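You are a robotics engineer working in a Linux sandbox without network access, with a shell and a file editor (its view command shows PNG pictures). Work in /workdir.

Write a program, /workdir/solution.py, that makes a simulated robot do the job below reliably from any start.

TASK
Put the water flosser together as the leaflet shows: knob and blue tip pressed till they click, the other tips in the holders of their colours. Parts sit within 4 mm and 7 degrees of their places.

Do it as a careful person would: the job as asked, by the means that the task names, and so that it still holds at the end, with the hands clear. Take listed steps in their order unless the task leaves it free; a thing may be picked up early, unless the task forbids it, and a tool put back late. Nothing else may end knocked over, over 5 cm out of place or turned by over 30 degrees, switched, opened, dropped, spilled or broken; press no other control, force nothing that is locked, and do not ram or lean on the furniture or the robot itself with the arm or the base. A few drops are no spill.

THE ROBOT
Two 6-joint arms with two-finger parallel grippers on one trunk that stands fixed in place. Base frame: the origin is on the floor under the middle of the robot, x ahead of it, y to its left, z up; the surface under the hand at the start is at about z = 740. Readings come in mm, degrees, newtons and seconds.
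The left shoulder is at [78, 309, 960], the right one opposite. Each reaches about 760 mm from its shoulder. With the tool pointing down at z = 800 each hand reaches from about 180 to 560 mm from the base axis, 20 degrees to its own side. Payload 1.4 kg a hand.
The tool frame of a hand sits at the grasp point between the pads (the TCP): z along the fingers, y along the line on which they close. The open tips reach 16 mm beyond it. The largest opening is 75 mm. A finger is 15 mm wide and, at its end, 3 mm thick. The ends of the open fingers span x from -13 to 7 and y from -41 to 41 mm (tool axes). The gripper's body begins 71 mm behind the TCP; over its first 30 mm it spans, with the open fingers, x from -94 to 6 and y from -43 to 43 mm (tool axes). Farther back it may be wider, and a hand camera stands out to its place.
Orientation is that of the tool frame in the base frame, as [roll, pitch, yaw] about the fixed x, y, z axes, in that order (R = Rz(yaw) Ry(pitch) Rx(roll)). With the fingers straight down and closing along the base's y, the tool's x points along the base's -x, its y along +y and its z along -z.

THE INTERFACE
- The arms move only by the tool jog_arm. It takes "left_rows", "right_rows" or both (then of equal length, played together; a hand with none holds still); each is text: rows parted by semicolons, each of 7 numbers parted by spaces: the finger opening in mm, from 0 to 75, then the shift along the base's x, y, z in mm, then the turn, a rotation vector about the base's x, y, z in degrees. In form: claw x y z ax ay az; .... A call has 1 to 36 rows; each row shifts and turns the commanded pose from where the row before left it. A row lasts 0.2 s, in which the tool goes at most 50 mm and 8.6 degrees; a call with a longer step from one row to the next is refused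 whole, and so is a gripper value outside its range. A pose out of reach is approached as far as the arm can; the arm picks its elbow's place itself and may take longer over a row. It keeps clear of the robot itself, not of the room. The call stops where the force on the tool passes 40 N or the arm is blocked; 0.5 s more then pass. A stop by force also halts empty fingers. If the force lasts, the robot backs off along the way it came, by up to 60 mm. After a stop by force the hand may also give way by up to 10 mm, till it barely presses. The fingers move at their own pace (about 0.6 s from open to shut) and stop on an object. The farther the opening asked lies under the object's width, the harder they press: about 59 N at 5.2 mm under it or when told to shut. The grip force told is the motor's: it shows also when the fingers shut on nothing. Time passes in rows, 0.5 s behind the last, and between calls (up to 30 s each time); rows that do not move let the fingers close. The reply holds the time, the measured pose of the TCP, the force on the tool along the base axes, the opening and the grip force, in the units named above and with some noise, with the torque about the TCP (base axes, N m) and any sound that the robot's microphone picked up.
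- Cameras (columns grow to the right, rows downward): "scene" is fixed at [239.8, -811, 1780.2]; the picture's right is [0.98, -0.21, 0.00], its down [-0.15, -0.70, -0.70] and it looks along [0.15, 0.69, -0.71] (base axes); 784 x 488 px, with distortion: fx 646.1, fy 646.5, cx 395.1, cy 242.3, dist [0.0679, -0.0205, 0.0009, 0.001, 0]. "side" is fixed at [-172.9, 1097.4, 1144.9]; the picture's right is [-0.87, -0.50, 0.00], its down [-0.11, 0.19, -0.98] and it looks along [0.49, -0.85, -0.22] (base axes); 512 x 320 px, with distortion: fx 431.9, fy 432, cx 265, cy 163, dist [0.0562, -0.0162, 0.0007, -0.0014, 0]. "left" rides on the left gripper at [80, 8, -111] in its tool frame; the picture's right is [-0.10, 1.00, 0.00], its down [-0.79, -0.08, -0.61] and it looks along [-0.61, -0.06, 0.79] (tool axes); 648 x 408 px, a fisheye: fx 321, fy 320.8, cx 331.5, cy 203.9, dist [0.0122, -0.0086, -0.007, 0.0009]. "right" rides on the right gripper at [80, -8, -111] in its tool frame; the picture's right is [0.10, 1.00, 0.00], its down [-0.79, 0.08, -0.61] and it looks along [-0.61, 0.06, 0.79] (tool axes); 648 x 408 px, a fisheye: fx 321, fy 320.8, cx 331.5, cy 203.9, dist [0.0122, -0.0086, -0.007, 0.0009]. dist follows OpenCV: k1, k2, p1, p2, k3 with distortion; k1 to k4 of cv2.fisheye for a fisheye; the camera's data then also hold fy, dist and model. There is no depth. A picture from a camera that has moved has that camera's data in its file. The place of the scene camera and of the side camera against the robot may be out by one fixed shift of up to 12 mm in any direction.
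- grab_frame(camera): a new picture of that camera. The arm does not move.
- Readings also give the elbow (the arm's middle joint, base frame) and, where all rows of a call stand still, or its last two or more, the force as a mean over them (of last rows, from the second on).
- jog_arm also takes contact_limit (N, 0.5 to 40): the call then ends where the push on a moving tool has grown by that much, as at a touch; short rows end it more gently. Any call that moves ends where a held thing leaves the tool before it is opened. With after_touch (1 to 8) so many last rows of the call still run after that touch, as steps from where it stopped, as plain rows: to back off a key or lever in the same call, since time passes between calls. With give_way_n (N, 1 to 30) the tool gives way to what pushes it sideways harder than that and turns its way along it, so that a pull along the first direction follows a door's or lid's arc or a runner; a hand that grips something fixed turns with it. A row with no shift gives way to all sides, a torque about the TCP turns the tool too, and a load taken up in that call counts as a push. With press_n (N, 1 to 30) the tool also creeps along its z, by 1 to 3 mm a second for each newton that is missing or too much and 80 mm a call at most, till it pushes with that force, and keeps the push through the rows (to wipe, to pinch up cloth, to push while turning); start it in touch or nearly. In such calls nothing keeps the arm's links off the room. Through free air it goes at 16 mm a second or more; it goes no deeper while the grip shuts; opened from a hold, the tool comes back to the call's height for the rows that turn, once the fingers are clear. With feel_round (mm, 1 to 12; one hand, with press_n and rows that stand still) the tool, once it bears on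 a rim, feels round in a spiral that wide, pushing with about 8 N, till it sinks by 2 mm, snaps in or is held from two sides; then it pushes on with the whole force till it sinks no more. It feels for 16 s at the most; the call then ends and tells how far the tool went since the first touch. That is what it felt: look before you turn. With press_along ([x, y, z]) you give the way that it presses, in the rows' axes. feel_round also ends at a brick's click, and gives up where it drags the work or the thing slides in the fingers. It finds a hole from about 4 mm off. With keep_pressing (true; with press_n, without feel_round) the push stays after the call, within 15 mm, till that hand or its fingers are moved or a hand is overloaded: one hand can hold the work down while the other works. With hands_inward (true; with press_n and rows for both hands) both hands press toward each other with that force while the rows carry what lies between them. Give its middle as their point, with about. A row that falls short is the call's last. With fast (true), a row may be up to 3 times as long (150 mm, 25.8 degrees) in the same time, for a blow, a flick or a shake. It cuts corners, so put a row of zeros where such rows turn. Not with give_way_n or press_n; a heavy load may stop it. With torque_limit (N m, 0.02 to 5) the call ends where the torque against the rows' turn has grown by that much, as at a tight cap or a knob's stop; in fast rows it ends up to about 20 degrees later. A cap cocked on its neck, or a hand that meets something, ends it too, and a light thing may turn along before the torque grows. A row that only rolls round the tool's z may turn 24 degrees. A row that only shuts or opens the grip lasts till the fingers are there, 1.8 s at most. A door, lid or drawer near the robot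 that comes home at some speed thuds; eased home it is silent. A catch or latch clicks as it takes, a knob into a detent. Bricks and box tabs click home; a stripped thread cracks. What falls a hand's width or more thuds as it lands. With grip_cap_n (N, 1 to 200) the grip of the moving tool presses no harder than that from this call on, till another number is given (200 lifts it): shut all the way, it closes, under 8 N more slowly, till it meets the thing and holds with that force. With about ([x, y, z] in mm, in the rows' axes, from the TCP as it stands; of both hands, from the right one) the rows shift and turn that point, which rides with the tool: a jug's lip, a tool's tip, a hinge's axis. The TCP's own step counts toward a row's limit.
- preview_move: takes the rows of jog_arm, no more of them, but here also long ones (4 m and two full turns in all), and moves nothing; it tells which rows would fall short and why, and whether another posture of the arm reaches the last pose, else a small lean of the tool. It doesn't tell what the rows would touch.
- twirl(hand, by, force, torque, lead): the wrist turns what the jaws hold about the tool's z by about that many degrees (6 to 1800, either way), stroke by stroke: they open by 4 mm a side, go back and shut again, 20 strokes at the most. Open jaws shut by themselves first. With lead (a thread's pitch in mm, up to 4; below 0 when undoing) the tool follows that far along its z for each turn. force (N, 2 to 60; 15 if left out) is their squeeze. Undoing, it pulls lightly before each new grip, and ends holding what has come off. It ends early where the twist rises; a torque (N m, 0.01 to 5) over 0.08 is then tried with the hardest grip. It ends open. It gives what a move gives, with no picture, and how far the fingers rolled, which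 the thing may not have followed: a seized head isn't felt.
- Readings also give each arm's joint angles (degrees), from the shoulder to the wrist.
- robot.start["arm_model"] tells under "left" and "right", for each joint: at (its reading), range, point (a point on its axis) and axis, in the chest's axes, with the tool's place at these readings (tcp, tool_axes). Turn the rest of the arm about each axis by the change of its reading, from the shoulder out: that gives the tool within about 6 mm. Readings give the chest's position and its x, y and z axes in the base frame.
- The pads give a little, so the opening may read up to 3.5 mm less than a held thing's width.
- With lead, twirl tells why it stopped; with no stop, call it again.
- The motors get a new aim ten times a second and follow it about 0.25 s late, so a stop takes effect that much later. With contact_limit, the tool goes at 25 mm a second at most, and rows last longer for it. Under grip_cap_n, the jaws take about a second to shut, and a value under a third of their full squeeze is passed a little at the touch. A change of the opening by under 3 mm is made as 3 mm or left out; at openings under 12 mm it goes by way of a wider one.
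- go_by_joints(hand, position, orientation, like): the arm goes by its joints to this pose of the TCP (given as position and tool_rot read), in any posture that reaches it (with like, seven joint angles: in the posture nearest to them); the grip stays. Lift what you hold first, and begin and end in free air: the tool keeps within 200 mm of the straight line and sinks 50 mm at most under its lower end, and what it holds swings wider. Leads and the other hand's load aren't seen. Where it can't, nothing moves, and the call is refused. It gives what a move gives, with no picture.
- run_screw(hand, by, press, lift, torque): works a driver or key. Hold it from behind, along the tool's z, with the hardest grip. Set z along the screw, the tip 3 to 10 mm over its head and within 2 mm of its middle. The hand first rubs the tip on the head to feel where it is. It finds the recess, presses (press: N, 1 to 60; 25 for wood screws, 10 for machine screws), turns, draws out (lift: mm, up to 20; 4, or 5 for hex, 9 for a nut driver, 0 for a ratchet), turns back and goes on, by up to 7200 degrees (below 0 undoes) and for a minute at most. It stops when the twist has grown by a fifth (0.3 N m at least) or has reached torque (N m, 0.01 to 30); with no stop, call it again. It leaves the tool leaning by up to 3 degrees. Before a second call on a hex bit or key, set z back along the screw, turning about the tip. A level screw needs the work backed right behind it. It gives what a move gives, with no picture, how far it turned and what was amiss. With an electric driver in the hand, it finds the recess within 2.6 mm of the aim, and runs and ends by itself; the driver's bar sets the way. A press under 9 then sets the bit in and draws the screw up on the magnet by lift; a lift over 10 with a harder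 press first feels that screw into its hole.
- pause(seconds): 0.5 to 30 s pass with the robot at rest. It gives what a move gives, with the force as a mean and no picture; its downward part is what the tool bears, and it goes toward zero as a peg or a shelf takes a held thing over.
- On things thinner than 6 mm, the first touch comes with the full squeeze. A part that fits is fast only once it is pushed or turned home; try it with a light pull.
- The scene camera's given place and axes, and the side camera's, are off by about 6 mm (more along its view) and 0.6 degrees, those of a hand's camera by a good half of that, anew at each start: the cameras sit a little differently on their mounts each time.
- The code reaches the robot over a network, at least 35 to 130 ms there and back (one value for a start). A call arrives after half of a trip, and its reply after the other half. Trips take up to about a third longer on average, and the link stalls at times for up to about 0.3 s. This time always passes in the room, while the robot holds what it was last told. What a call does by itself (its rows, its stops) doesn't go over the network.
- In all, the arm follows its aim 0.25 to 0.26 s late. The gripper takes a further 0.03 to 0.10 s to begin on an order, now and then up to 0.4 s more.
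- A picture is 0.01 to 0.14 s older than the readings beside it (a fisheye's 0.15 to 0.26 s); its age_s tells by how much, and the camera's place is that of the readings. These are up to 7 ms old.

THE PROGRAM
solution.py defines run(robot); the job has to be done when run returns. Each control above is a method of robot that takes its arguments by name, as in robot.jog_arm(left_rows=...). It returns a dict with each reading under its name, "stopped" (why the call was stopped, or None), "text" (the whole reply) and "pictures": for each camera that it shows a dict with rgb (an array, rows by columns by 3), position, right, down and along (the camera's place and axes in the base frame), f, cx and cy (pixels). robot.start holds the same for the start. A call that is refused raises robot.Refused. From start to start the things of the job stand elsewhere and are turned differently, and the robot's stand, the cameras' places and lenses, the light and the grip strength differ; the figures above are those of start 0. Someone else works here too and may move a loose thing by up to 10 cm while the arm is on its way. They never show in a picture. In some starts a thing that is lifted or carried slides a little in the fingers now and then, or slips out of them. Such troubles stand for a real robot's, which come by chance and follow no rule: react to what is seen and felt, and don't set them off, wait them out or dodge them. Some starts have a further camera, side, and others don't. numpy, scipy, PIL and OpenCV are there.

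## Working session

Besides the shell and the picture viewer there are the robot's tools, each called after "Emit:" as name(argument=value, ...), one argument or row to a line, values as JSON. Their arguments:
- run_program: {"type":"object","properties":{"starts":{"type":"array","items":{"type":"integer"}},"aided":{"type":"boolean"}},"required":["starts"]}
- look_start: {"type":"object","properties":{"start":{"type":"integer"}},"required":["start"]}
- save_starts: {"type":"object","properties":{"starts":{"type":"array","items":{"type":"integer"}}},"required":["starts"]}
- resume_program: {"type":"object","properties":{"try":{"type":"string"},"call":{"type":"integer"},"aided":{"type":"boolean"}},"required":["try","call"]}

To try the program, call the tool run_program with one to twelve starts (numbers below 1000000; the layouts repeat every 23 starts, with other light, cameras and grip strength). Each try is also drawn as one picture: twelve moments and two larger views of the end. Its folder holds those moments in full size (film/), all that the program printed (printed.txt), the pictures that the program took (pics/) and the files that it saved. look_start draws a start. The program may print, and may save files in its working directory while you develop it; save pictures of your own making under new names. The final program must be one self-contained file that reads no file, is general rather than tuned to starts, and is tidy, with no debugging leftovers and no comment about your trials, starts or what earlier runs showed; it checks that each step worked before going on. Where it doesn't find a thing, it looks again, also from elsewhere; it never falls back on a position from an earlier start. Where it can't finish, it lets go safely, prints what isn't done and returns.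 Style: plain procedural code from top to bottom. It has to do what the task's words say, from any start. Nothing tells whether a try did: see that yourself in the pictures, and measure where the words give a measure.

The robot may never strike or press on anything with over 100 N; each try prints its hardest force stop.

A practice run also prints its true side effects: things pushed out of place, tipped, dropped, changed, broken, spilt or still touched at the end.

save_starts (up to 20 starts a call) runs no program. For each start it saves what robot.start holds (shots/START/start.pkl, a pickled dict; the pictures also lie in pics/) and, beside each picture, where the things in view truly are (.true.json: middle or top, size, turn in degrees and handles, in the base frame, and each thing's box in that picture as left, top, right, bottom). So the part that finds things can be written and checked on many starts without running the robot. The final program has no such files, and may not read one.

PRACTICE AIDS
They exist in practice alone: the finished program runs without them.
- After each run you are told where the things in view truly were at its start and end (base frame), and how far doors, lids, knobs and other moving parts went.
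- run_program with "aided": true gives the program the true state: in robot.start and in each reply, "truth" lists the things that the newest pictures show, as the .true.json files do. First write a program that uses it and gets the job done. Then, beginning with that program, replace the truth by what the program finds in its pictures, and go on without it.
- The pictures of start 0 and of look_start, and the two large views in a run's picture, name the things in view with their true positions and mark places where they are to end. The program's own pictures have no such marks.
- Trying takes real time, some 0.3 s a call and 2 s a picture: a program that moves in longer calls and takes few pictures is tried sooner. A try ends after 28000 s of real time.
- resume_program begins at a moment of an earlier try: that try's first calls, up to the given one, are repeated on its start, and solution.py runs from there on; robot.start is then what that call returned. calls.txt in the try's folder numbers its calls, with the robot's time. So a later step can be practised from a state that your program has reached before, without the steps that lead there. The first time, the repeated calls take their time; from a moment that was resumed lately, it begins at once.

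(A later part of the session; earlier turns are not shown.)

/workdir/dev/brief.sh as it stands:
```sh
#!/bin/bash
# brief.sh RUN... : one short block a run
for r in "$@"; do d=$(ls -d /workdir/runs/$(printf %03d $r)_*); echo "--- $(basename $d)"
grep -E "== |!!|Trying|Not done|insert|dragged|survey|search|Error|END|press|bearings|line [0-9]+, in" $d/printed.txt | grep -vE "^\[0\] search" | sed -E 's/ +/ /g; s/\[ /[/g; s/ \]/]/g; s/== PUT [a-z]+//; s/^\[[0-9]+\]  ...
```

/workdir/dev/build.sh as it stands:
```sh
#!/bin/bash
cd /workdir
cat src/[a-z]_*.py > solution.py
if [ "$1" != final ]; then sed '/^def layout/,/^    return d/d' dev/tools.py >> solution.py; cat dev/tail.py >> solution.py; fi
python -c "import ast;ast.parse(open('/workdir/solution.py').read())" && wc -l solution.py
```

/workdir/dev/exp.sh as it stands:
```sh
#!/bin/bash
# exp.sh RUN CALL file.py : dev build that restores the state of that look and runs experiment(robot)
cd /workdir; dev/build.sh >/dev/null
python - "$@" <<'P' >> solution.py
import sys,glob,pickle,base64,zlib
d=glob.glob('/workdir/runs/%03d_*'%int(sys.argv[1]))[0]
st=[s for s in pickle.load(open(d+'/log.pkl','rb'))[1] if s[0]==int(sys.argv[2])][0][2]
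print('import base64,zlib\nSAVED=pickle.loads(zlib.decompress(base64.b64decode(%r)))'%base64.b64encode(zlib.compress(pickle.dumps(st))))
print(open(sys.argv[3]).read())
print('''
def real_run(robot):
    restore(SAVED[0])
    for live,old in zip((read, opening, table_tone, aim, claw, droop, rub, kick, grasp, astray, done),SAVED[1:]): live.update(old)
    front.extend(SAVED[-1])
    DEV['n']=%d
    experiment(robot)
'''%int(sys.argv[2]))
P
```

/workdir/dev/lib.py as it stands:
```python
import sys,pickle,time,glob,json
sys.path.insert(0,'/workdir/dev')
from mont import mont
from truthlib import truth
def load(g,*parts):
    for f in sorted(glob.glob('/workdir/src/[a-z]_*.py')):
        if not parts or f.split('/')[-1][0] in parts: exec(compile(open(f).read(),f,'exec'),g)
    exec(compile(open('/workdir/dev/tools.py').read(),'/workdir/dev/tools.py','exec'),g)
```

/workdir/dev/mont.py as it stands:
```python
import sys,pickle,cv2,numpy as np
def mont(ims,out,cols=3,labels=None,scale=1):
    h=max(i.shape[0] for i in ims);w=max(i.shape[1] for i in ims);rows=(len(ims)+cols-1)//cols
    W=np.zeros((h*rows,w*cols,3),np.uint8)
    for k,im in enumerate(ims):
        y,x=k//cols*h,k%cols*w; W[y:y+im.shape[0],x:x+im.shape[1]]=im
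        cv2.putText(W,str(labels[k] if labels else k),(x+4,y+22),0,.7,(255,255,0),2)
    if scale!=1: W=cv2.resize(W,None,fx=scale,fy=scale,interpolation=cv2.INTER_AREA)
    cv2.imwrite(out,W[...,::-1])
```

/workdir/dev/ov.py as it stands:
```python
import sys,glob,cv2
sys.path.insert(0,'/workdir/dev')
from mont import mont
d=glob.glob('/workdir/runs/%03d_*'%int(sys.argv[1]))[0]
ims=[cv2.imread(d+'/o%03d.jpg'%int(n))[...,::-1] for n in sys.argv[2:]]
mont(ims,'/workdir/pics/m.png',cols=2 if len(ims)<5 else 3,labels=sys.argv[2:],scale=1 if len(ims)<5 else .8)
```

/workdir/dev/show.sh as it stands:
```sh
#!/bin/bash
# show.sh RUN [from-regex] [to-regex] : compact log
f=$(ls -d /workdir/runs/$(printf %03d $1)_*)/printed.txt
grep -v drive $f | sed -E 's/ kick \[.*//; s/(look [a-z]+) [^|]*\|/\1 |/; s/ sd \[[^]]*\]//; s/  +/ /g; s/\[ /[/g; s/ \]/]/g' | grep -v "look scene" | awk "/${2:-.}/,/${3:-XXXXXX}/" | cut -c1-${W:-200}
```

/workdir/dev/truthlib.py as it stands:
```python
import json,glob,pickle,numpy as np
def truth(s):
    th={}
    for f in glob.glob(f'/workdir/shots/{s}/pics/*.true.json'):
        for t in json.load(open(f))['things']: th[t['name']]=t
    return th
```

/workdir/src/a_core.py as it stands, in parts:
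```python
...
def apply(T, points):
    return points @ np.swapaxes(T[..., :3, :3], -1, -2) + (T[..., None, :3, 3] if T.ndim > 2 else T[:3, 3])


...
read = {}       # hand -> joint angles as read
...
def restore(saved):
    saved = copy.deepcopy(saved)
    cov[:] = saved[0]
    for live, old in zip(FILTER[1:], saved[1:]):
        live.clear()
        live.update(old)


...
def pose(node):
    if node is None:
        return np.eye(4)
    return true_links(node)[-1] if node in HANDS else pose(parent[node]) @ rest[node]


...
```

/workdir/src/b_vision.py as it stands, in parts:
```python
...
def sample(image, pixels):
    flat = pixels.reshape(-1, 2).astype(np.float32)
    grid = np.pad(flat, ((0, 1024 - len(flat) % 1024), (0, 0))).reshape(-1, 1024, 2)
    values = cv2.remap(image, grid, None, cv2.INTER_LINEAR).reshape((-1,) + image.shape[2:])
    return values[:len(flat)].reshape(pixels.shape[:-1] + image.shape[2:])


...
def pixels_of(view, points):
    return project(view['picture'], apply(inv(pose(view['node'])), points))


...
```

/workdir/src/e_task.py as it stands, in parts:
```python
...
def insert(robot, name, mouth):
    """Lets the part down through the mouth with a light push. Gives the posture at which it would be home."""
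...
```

Emit:
run_program(
  starts=[3,19],
  aided=true,
)

```text
start 3: the program ran to its end; ended at 546 s after 374 calls; force stops 0; side effects: none; picture: runs/016_start3/film.png
truly, at the start (base frame, mm): flosser base middle [480.0, 22.0, 774.0], turned 111.0 degrees; flosser tank middle [689.0, -224.0, 792.0], turned 134.0 degrees; flosser tank lid middle [402.0, -201.0, 752.0], turned 77.0 degrees; flosser wand middle [545.0, 167.0, 799.0], turned 82.0 degrees; pink flosser tip middle [412.0, 192.0, 792.0], turned -113.0 degrees; yellow flosser tip middle [465.0, 316.0, 792.0], turned -113.0 degrees; green flosser tip middle [430.0, 233.0, 792.0], turned -113.0 degrees; pressure knob middle [633.0, 0.0, 748.0], turned 80.0 degrees; blue flosser tip middle [448.0, 275.0, 792.0], turned -113.0 degrees; tip block middle [440.0, 253.0, 750.0], turned -113.0 degrees
truly, at the end (base frame, mm): flosser base middle [466.0, 2.0, 774.0], turned -94.0 degrees; flosser tank middle [483.0, -52.0, 836.0], turned 156.0 degrees; flosser tank lid middle [483.0, -52.0, 894.0], turned 86.0 degrees; flosser wand middle [491.0, 52.0, 843.0], turned 66.0 degrees; pink flosser tip middle [431.0, 77.0, 831.0], turned -136.0 degrees; yellow flosser tip middle [429.0, 42.0, 831.0], turned -158.0 degrees; green flosser tip middle [426.0, 5.0, 831.0], turned -127.0 degrees; pressure knob middle [424.0, -50.0, 792.0], turned 56.0 degrees; blue flosser tip middle [489.0, 53.0, 935.0], turned -114.0 degrees; tip block middle [441.0, 252.0, 750.0], turned -113.0 degrees
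6] F [0.8 0.7 1.4]
[355] look left bas:0.8 lea:0.4 kno:1.0 gre:0.8 yel:0.8 pin:0.5 | at [ 4.9 -3.4 34.7] lean 2.5 sd [0.3 0.4 0.2] TRUE [ 4.4 -4.1 36. ] tilt 1 | in tool [18.1 -0.6 30.1] axis [-42.7   3.6 -38.1]
[356]    drive l n1 go [ -1.5   1.5 -13.2] res [ 1.4 -0.8  1.7] dq [ 0.01 -0.09  0.08 -0.59  0.06 -0.11] F [-3.   2.6  1. ]
[357] look scene bas:0.8 blo:0.9 lea:1.0 wan:0.4 lid:1.0 blu:0.9 | at [ 4.3 -2.2 23. ] lean 1.5 sd [0.6 0.6 0.6] TRUE [ 4.4 -4.1 24. ] tilt 1
[358] look left bas:0.8 lea:0.4 kno:1.0 gre:0.8 yel:0.8 pin:0.5 | at [ 5.5 -2.7 24.6] lean 2.2 sd [0.3 0.4 0.1] TRUE [ 4.4 -4.1 24. ] tilt 1 | in tool [18.  -0.6 30.3] axis [-42.4   3.6 -38.3]
[360]    home [-3.4  1.8 -4.6] calls 2 res [ 1.1 -0.2  2.3] kick [1.2 1.3 0.7 1.  0.8 1. ] rub [0.4 0.2 0.5 0.9 0.6 0.8] dr [ 0.1 -0.3 -0.1  0.1  0.1  0.1]
[361] look left bas:0.8 lea:0.4 kno:1.0 gre:0.8 yel:0.8 pin:0.5 | at [ 3.4 -0.8 22.4] lean 1.7 sd [0.3 0.4 0.1] TRUE [ 2.4 -2.1 22. ] tilt 1 | in tool [17.9 -0.6 30.4] axis [-42.2   3.5 -38.6]
[362]    home [-1.4 -0.  -2.4] calls 1 res [ 1.  -0.6  2.6] kick [1.2 1.3 0.7 1.  0.8 0.8] rub [0.4 0.2 0.5 0.9 0.6 0.8] dr [ 0.1 -0.3 -0.1  0.1  0.1  0.1]
[363] look left bas:0.8 lea:0.4 kno:1.0 gre:0.8 yel:0.8 pin:0.5 | at [ 2.8 -1.9 22.5] lean 1.9 sd [0.3 0.3 0.1] TRUE [ 2.4 -3.1 22. ] tilt 1 | in tool [17.8 -0.6 30.5] axis [-42.1   3.5 -38.7]
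[365]    home [-0.7  1.1 -2.5] calls 2 res [ 0.9 -0.1  2.3] kick [1.2 1.3 0.7 1.  0.5 0.7] rub [0.4 0.2 0.5 0.9 0.6 0.8] dr [ 0.1 -0.3 -0.1  0.1  0.1  0.1]
[366] look left bas:0.8 lea:0.4 kno:1.0 gre:0.8 yel:0.8 pin:0.6 | at [ 2.7 -1.5 22.2] lean 2.0 sd [0.3 0.3 0.1] TRUE [ 2.4 -3.1 22. ] tilt 1 | in tool [17.8 -0.5 30.6] axis [-42.    3.5 -38.8]
[366]    insert, gap 8.2
[369] look left bas:0.9 lea:0.4 kno:1.0 gre:0.8 yel:0.5 pin:0.2 | at [-0.2 -0.3  0.6] lean 1.2 sd [0.3 0.4 0.1] TRUE [-0.6 -2.1  0. ] tilt 2 | in tool [17.7 -0.5 30.6] axis [-41.9   3.5 -38.9]
[369]    press calls 0 at [-0.2 -0.3  0.6] F [-0.4, -0.2, 4.3] [0.07, -0.01, 0.06]
[371]    claw (28.2,) 28.3 0.1
[372]    drive l n4 go [-33.9  39.4  46.4] res [-0.3  0.4 -1.6] dq [-0.01  0.18  0.2  -0.31 -0.13 -0.08] F [ 4.1 -2.7 -1.4]
[373] look left bas:0.8 lea:0.5 tan:0.6 lid:0.3 kno:1.0 gre:0.8 yel:0.7 pin:0.8 | at [ 0.3 -0.9  0.6] lean 2.3 sd [0.7 0.8 0.4] TRUE [-0.6 -1.1  0. ] tilt 0
[373] == STEP pink True
[374]    drive l n3 go [-79.4 251.5  96.5] res [-0.6 -1.7 -0.5] dq [-0.18 -0.04  0.14  0.1   0.17 -0.18] F [ 1.2 -0.5 -2.8]
[374] END real 656 s

start 19: the program ran to its end; ended at 576 s after 364 calls; force stops 0; side effects: none; picture: runs/016_start19/film.png
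truly, at the start (base frame, mm): flosser base middle [616.0, -1.0, 774.0], turned 115.0 degrees; flosser tank middle [457.0, -35.0, 792.0], turned -120.0 degrees; flosser tank lid middle [383.0, 105.0, 752.0], turned -160.0 degrees; flosser wand middle [431.0, 491.0, 799.0], turned -149.0 degrees; pink flosser tip middle [417.0, 236.0, 792.0], turned -113.0 degrees; yellow flosser tip middle [469.0, 361.0, 792.0], turned -113.0 degrees; green flosser tip middle [434.0, 278.0, 792.0], turned -113.0 degrees; pressure knob middle [546.0, 253.0, 748.0], turned -121.0 degrees; blue flosser tip middle [452.0, 319.0, 792.0], turned -113.0 degrees; tip block middle [445.0, 298.0, 750.0], turned -113.0 degrees
truly, at the end (base frame, mm): flosser base middle [494.0, 108.0, 774.0], turned -105.0 degrees; flosser tank middle [501.0, 52.0, 836.0], turned -115.0 degrees; flosser tank lid middle [502.0, 52.0, 894.0], turned -162.0 degrees; flosser wand middle [529.0, 153.0, 843.0], turned 172.0 degrees; pink flosser tip middle [474.0, 188.0, 831.0], turned -93.0 degrees; yellow flosser tip middle [466.0, 155.0, 831.0], turned -172.0 degrees; green flosser tip middle [455.0, 119.0, 831.0], turned -105.0 degrees; pressure knob middle [442.0, 65.0, 792.0], turned 170.0 degrees; blue flosser tip middle [527.0, 154.0, 935.0], turned -111.0 degrees; tip block middle [445.0, 298.0, 750.0], turned -113.0 degrees
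3 0.3 0.3] TRUE [-55.9  47.8 -39. ] tilt 0 | in tool [-6.  -0.4 34.7] axis [ 15.4  -0.  -55.2]
[347]    drive l n2 go [-0.2 -0.2 40. ] res [-1.5  0.6 -0.2] dq [ 0.1  -0.3   0.57 -0.28  0.    0.  ] F [ 0.5  0.1 -3.2]
[348] look left bas:0.8 blo:0.6 lea:0.3 tan:0.5 wan:0.6 kno:0.4 gre:0.7 yel:0.7 pin:0.8 | at [-58.9  47.2   0.9] lean 0.6 sd [0.2 0.2 0.3] TRUE [-58.9  47.8   0. ] tilt 0 | in tool [-5.8 -0.4 34.8] axis [ 15.3   0.1 -55.2]
[348] == PUT pink
[349]    drive l n3 go [ 57.5 -46.7  78.6] res [-1.1  0.1  0.6] dq [-0.05 -0.09 -0.01  0.27 -0.15  0.07] F [-0.2  0.8 -3.6]
[350] look left bas:0.9 lea:0.6 wan:0.8 blu:0.9 gre:0.7 yel:0.8 pin:0.7 | at [-1.   1.6 78.9] lean 0.4 sd [0.2 0.2 0.4] TRUE [-0.7  2.5 79. ] tilt 1 | in tool [-5.8 -0.5 34.7] axis [ 15.4   0.1 -55.2]
[351] look scene bas:0.7 blo:0.6 lea:1.0 wan:0.5 lid:0.6 blu:0.8 gre:0.8 yel:0.8 | at [-0.9  1.6 78.9] lean 0.4 sd [0.2 0.2 0.4] TRUE [-0.7  2.5 79. ] tilt 1
[352]    drive l n3 go [  7.5  -2.1 -40.2] res [ 0.3  1.5 -0.3] dq [ 0.14  0.1  -0.14  0.12 -0.15  0.06] F [ 0.2 -0.4  2. ]
[353] look left bas:0.9 lea:0.6 wan:0.8 blu:0.8 gre:0.7 yel:0.7 pin:0.7 | at [ 8.3  0.3 39.1] lean 3.2 sd [0.1 0.2 0.3] TRUE [ 6.3  0.5 39. ] tilt 3 | in tool [-5.8 -0.4 34.7] axis [ 15.4   0.1 -55.2]
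[354]    drive l n1 go [ -4.3  -0.5 -18.1] res [ 0.1  1.2 -1. ] dq [ 0.17  0.13  0.01 -0.04  0.    0.  ] F [0.  0.9 1.7]
[355] look scene bas:0.7 lea:1.0 wan:0.5 lid:0.7 gre:0.8 yel:0.7 | at [ 2.8  1.  20.1] lean 0.9 sd [0.7 0.6 0.6] TRUE [ 2.3  0.5 21. ] tilt 1
[356] look left bas:0.8 lea:0.4 wan:0.7 blu:0.8 gre:0.6 yel:0.6 pin:0.4 | at [ 2.8  0.1 20.2] lean 0.9 sd [0.1 0.2 0.3] TRUE [ 2.3  0.5 20. ] tilt 1 | in tool [-5.7 -0.4 34.7] axis [ 15.3   0.1 -55.2]
[356]    insert, gap 6.2
[359] look left bas:0.8 lea:0.4 wan:0.7 blu:0.4 gre:0.5 yel:0.6 pin:0.6 | at [-0.4  0.3 -0.1] lean 0.4 sd [0.1 0.2 0.3] TRUE [0.3 1.5 0. ] tilt 1 | in tool [-5.7 -0.4 34.7] axis [ 15.4   0.1 -55.2]
[359]    press calls 0 at [-0.4  0.3 -0.1] F [-0.3, 0.0, 5.1] [0.1, 0.01, -0.03]
[361]    claw (28.6,) 28.8 0.0
[362]    drive l n4 go [ 5.6 18.5 67.2] res [-0.1 -0.2 -1.3] dq [-0.1   0.1   0.06 -0.14 -0.21  0.11] F [ 0.1 -1.4 -2.9]
[363] look left bas:0.8 lea:0.6 wan:0.9 blu:0.8 gre:0.6 yel:0.8 pin:0.6 | at [-0.6 -1.1  2.1] lean 2.2 sd [0.3 0.4 1.5] TRUE [0.3 0.5 0. ] tilt 0
[363] == STEP pink True
[364]    drive l n3 go [-162.9  159.5   73.8] res [ 0.1 -0.1  0.9] dq [ 0.05 -0.01 -0.19  0.2   0.06 -0.24] F [4.8 0.4 2.2]
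[364] END real 664 s
```

```bash
cd /workdir && sed -i 's|for r in "$@"; do d=$(ls -d /workdir/runs/$(printf %03d $r)_\*); echo|for d in $(for r in "$@"; do ls -d /workdir/runs/$(printf %03d ${r%%:*})_start$([[ $r == *:* ]] \&\& echo ${r##*:} \|\| echo "*"); done); do echo|' dev/brief.sh && sed -i 's|^f=.*|r=$1; f=$(ls -d /workdir/runs/$(printf %03d ${r%%:*})_start$([[ $r == *:* ]] \&\& echo ${r##*:} \|\| echo "*"))/printed.txt|' dev/show.sh && sed -i "s|d=glob.glob('/workdir/runs/%03d_\*'%int(sys.argv\[1\]))\[0\]|r,_,st=sys.argv[1].partition(':'); d=glob.glob('/workdir/runs/%03d_start%s'%(int(r),st or '*'))[0]|" dev/ov.py dev/exp.sh && dev/brief.sh 16
```

```text
--- 016_start19
[8] survey base:7/0 block:8/0 tank:8 wand:8 lid:8 knob:8 blue:7 green:8 yellow:8 pink:7 [8] base L50/50: 3.4 (([619.9, -6.8, 115.4]), ([600., 80., 180.])) [28] dragged [597.7 68.3 178.6] base:7/1 block:8/0 leaflet:8/0 tank:8 wand:8 lid:8 knob:8 blue:7 green:8 yellow:8 pink:7 no
 [28] base L50/40: 2.6 (([597.7, 68.3, 178.6]), ([500., 100., -100.])) [47] dragged [500. 102. -105.2] base:8/-0 block:9/0 leaflet:8/-0 tank:9 wand:8 lid:9 knob:8 blue:7 green:8 yellow:8 pink:8 no
 [47] knob L 4/20: 5.3 ins <snap> pr6 OK
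 [88] tank R55/30: 2.4 ins pr2 OK
 [137] lid L14/30: 4.9 ins pr0 OK
 [181] wand L82/20: 2.2 ins pr0 OK
 [223] blue L42/30: 8.0 ins <snap> pr4 OK
 [258] green L42/30: 5.7 ins pr0 OK
 [292] yellow L18/50: 6.8 ins pr0 OK
 [335] pink L18/15: 8.1 ins pr0 OK
 [364] END real 664 s 

--- 016_start3
[8] survey base:7/0 block:9/0 tank:8 wand:9 lid:5 knob:10 blue:9 green:10 yellow:10 pink:9 [8] base R50/30: 2.1 (([474.8, 26.7, 111.4]), ([460., 20., -140.])) [27] dragged [459.8 28.4 -147.6] base:17/0 block:17/0 leaflet:18/1 tank:17 wand:17 lid:14 knob:18 blue:18 green:18 yellow:18 pink:17 no
 [27] base R50/30: 1.4 (([459.8, 28.4, -147.6]), ([460., 20., -90.])) [45] dragged [455.8 15.4 -93.3] base:16/1 block:17/0 leaflet:18/1 tank:16 wand:17 lid:13 knob:18 blue:18 green:18 yellow:18 pink:18 no
 [45] knob R 4/50: 6.9 [72] search blue True [436.7 286.6 746.2] ins <snap> pr7 OK
 [98] tank R55/40: 2.7 [101] search blue True [435.8 287.1 746.3] ins pr2 OK
 [137] lid R14/30: 5.0 ins pr0 OK
 [171] wand L82/30: 2.2 ins pr0 OK
 [216] blue L42/40: 8.5 ins <snap> pr5 OK
 [257] green L42/30: 5.8 ins pr0 OK
 [298] yellow L18/50: 5.5 ins pr0 OK
 [332] pink L18/50: 5.9 ins pr0 OK
 [374] END real 656 s 
```

View /workdir/runs/016_start19/film.png

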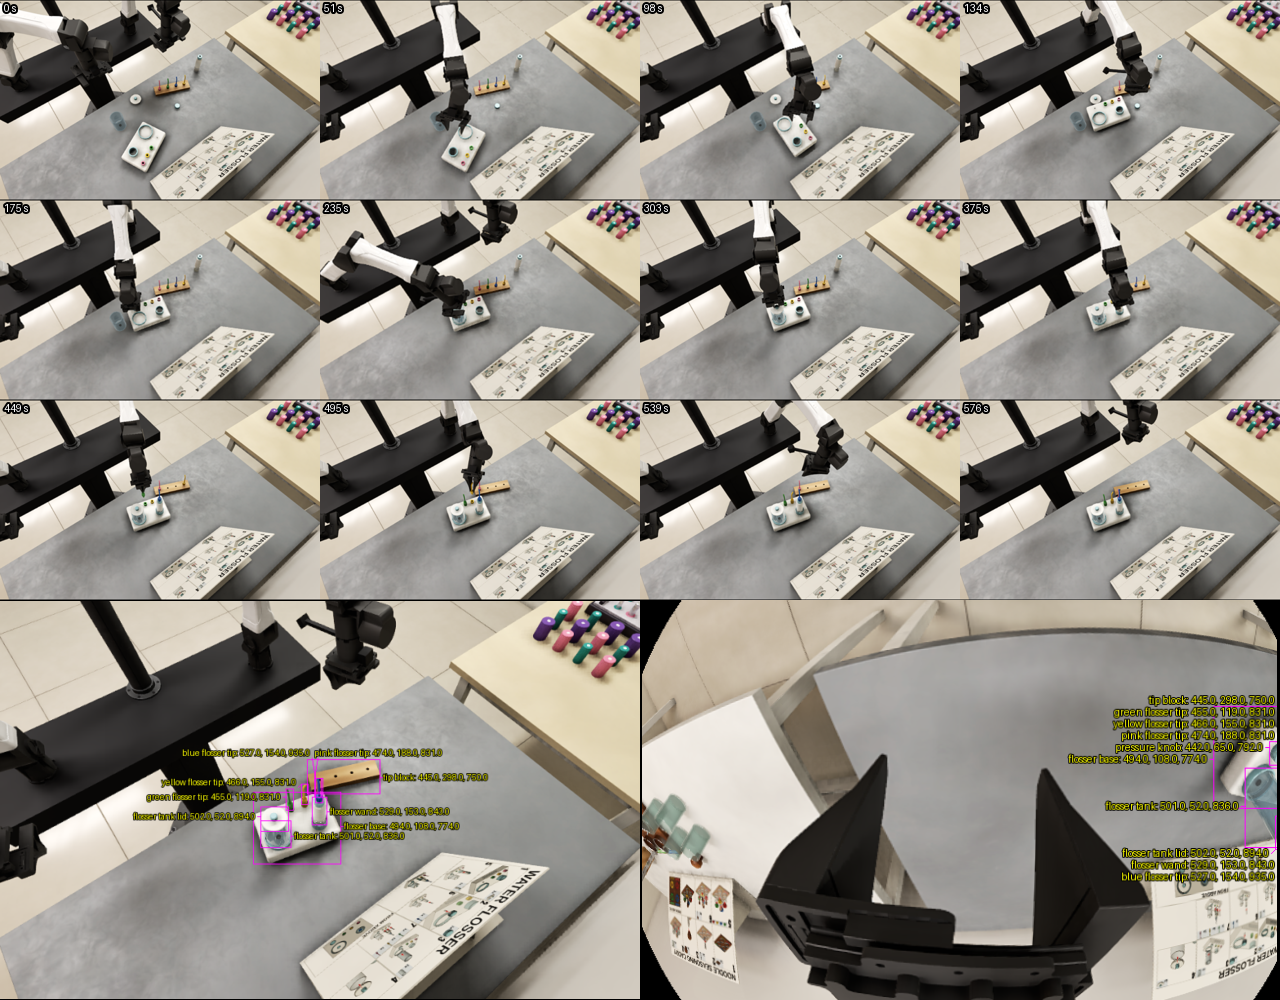

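```bash
cd /workdir && cat > /tmp/a.py <<'E'
import sys; sys.path.insert(0,'/workdir/dev')
from lib import *
load(globals(),'a','b')
best=[]
for d in ('016_start3','016_start19'):
    log,states,ev=pickle.load(open(f'runs/{d}/log.pkl','rb'))
    for n,cam,st in states:
        if cam=='scene': continue
        restore(st[0]); read.update(st[1])
        if 'leaflet' not in rest: continue
        pic=log[n][2]['pictures'][cam]; v=dict(picture=pic,node=cam+' camera')
        X,Z=np.meshgrid(np.arange(-210,210,.4),np.arange(297,0,-.4)); 
        P=np.dstack([X,0*X,Z])
        px=pixels_of(v,apply(pose('leaflet'),P[::30,::30].reshape(-1,3))); ins=(px>0).all(1)&(px<[648,408]).all(1)
        if ins.mean()<.9: continue
        br=(sample(pic['rgb'],px).mean(1)>100).mean()
        best.append((cv2.contourArea(cv2.convexHull(px[ins].astype(np.float32)))*br**3,d,n,sample(pic['rgb'],pixels_of(v,apply(pose('leaflet'),P.reshape(-1,3))).reshape(*X.shape,2))))
        best=sorted(best,key=lambda b:-b[0])[:1]
print(best[0][:3]); cv2.imwrite('pics/m.png',best[0][3][...,::-1])
E
python /tmp/a.py
```

```text
(np.float64(37444.52715905829), '016_start19', 163)
```

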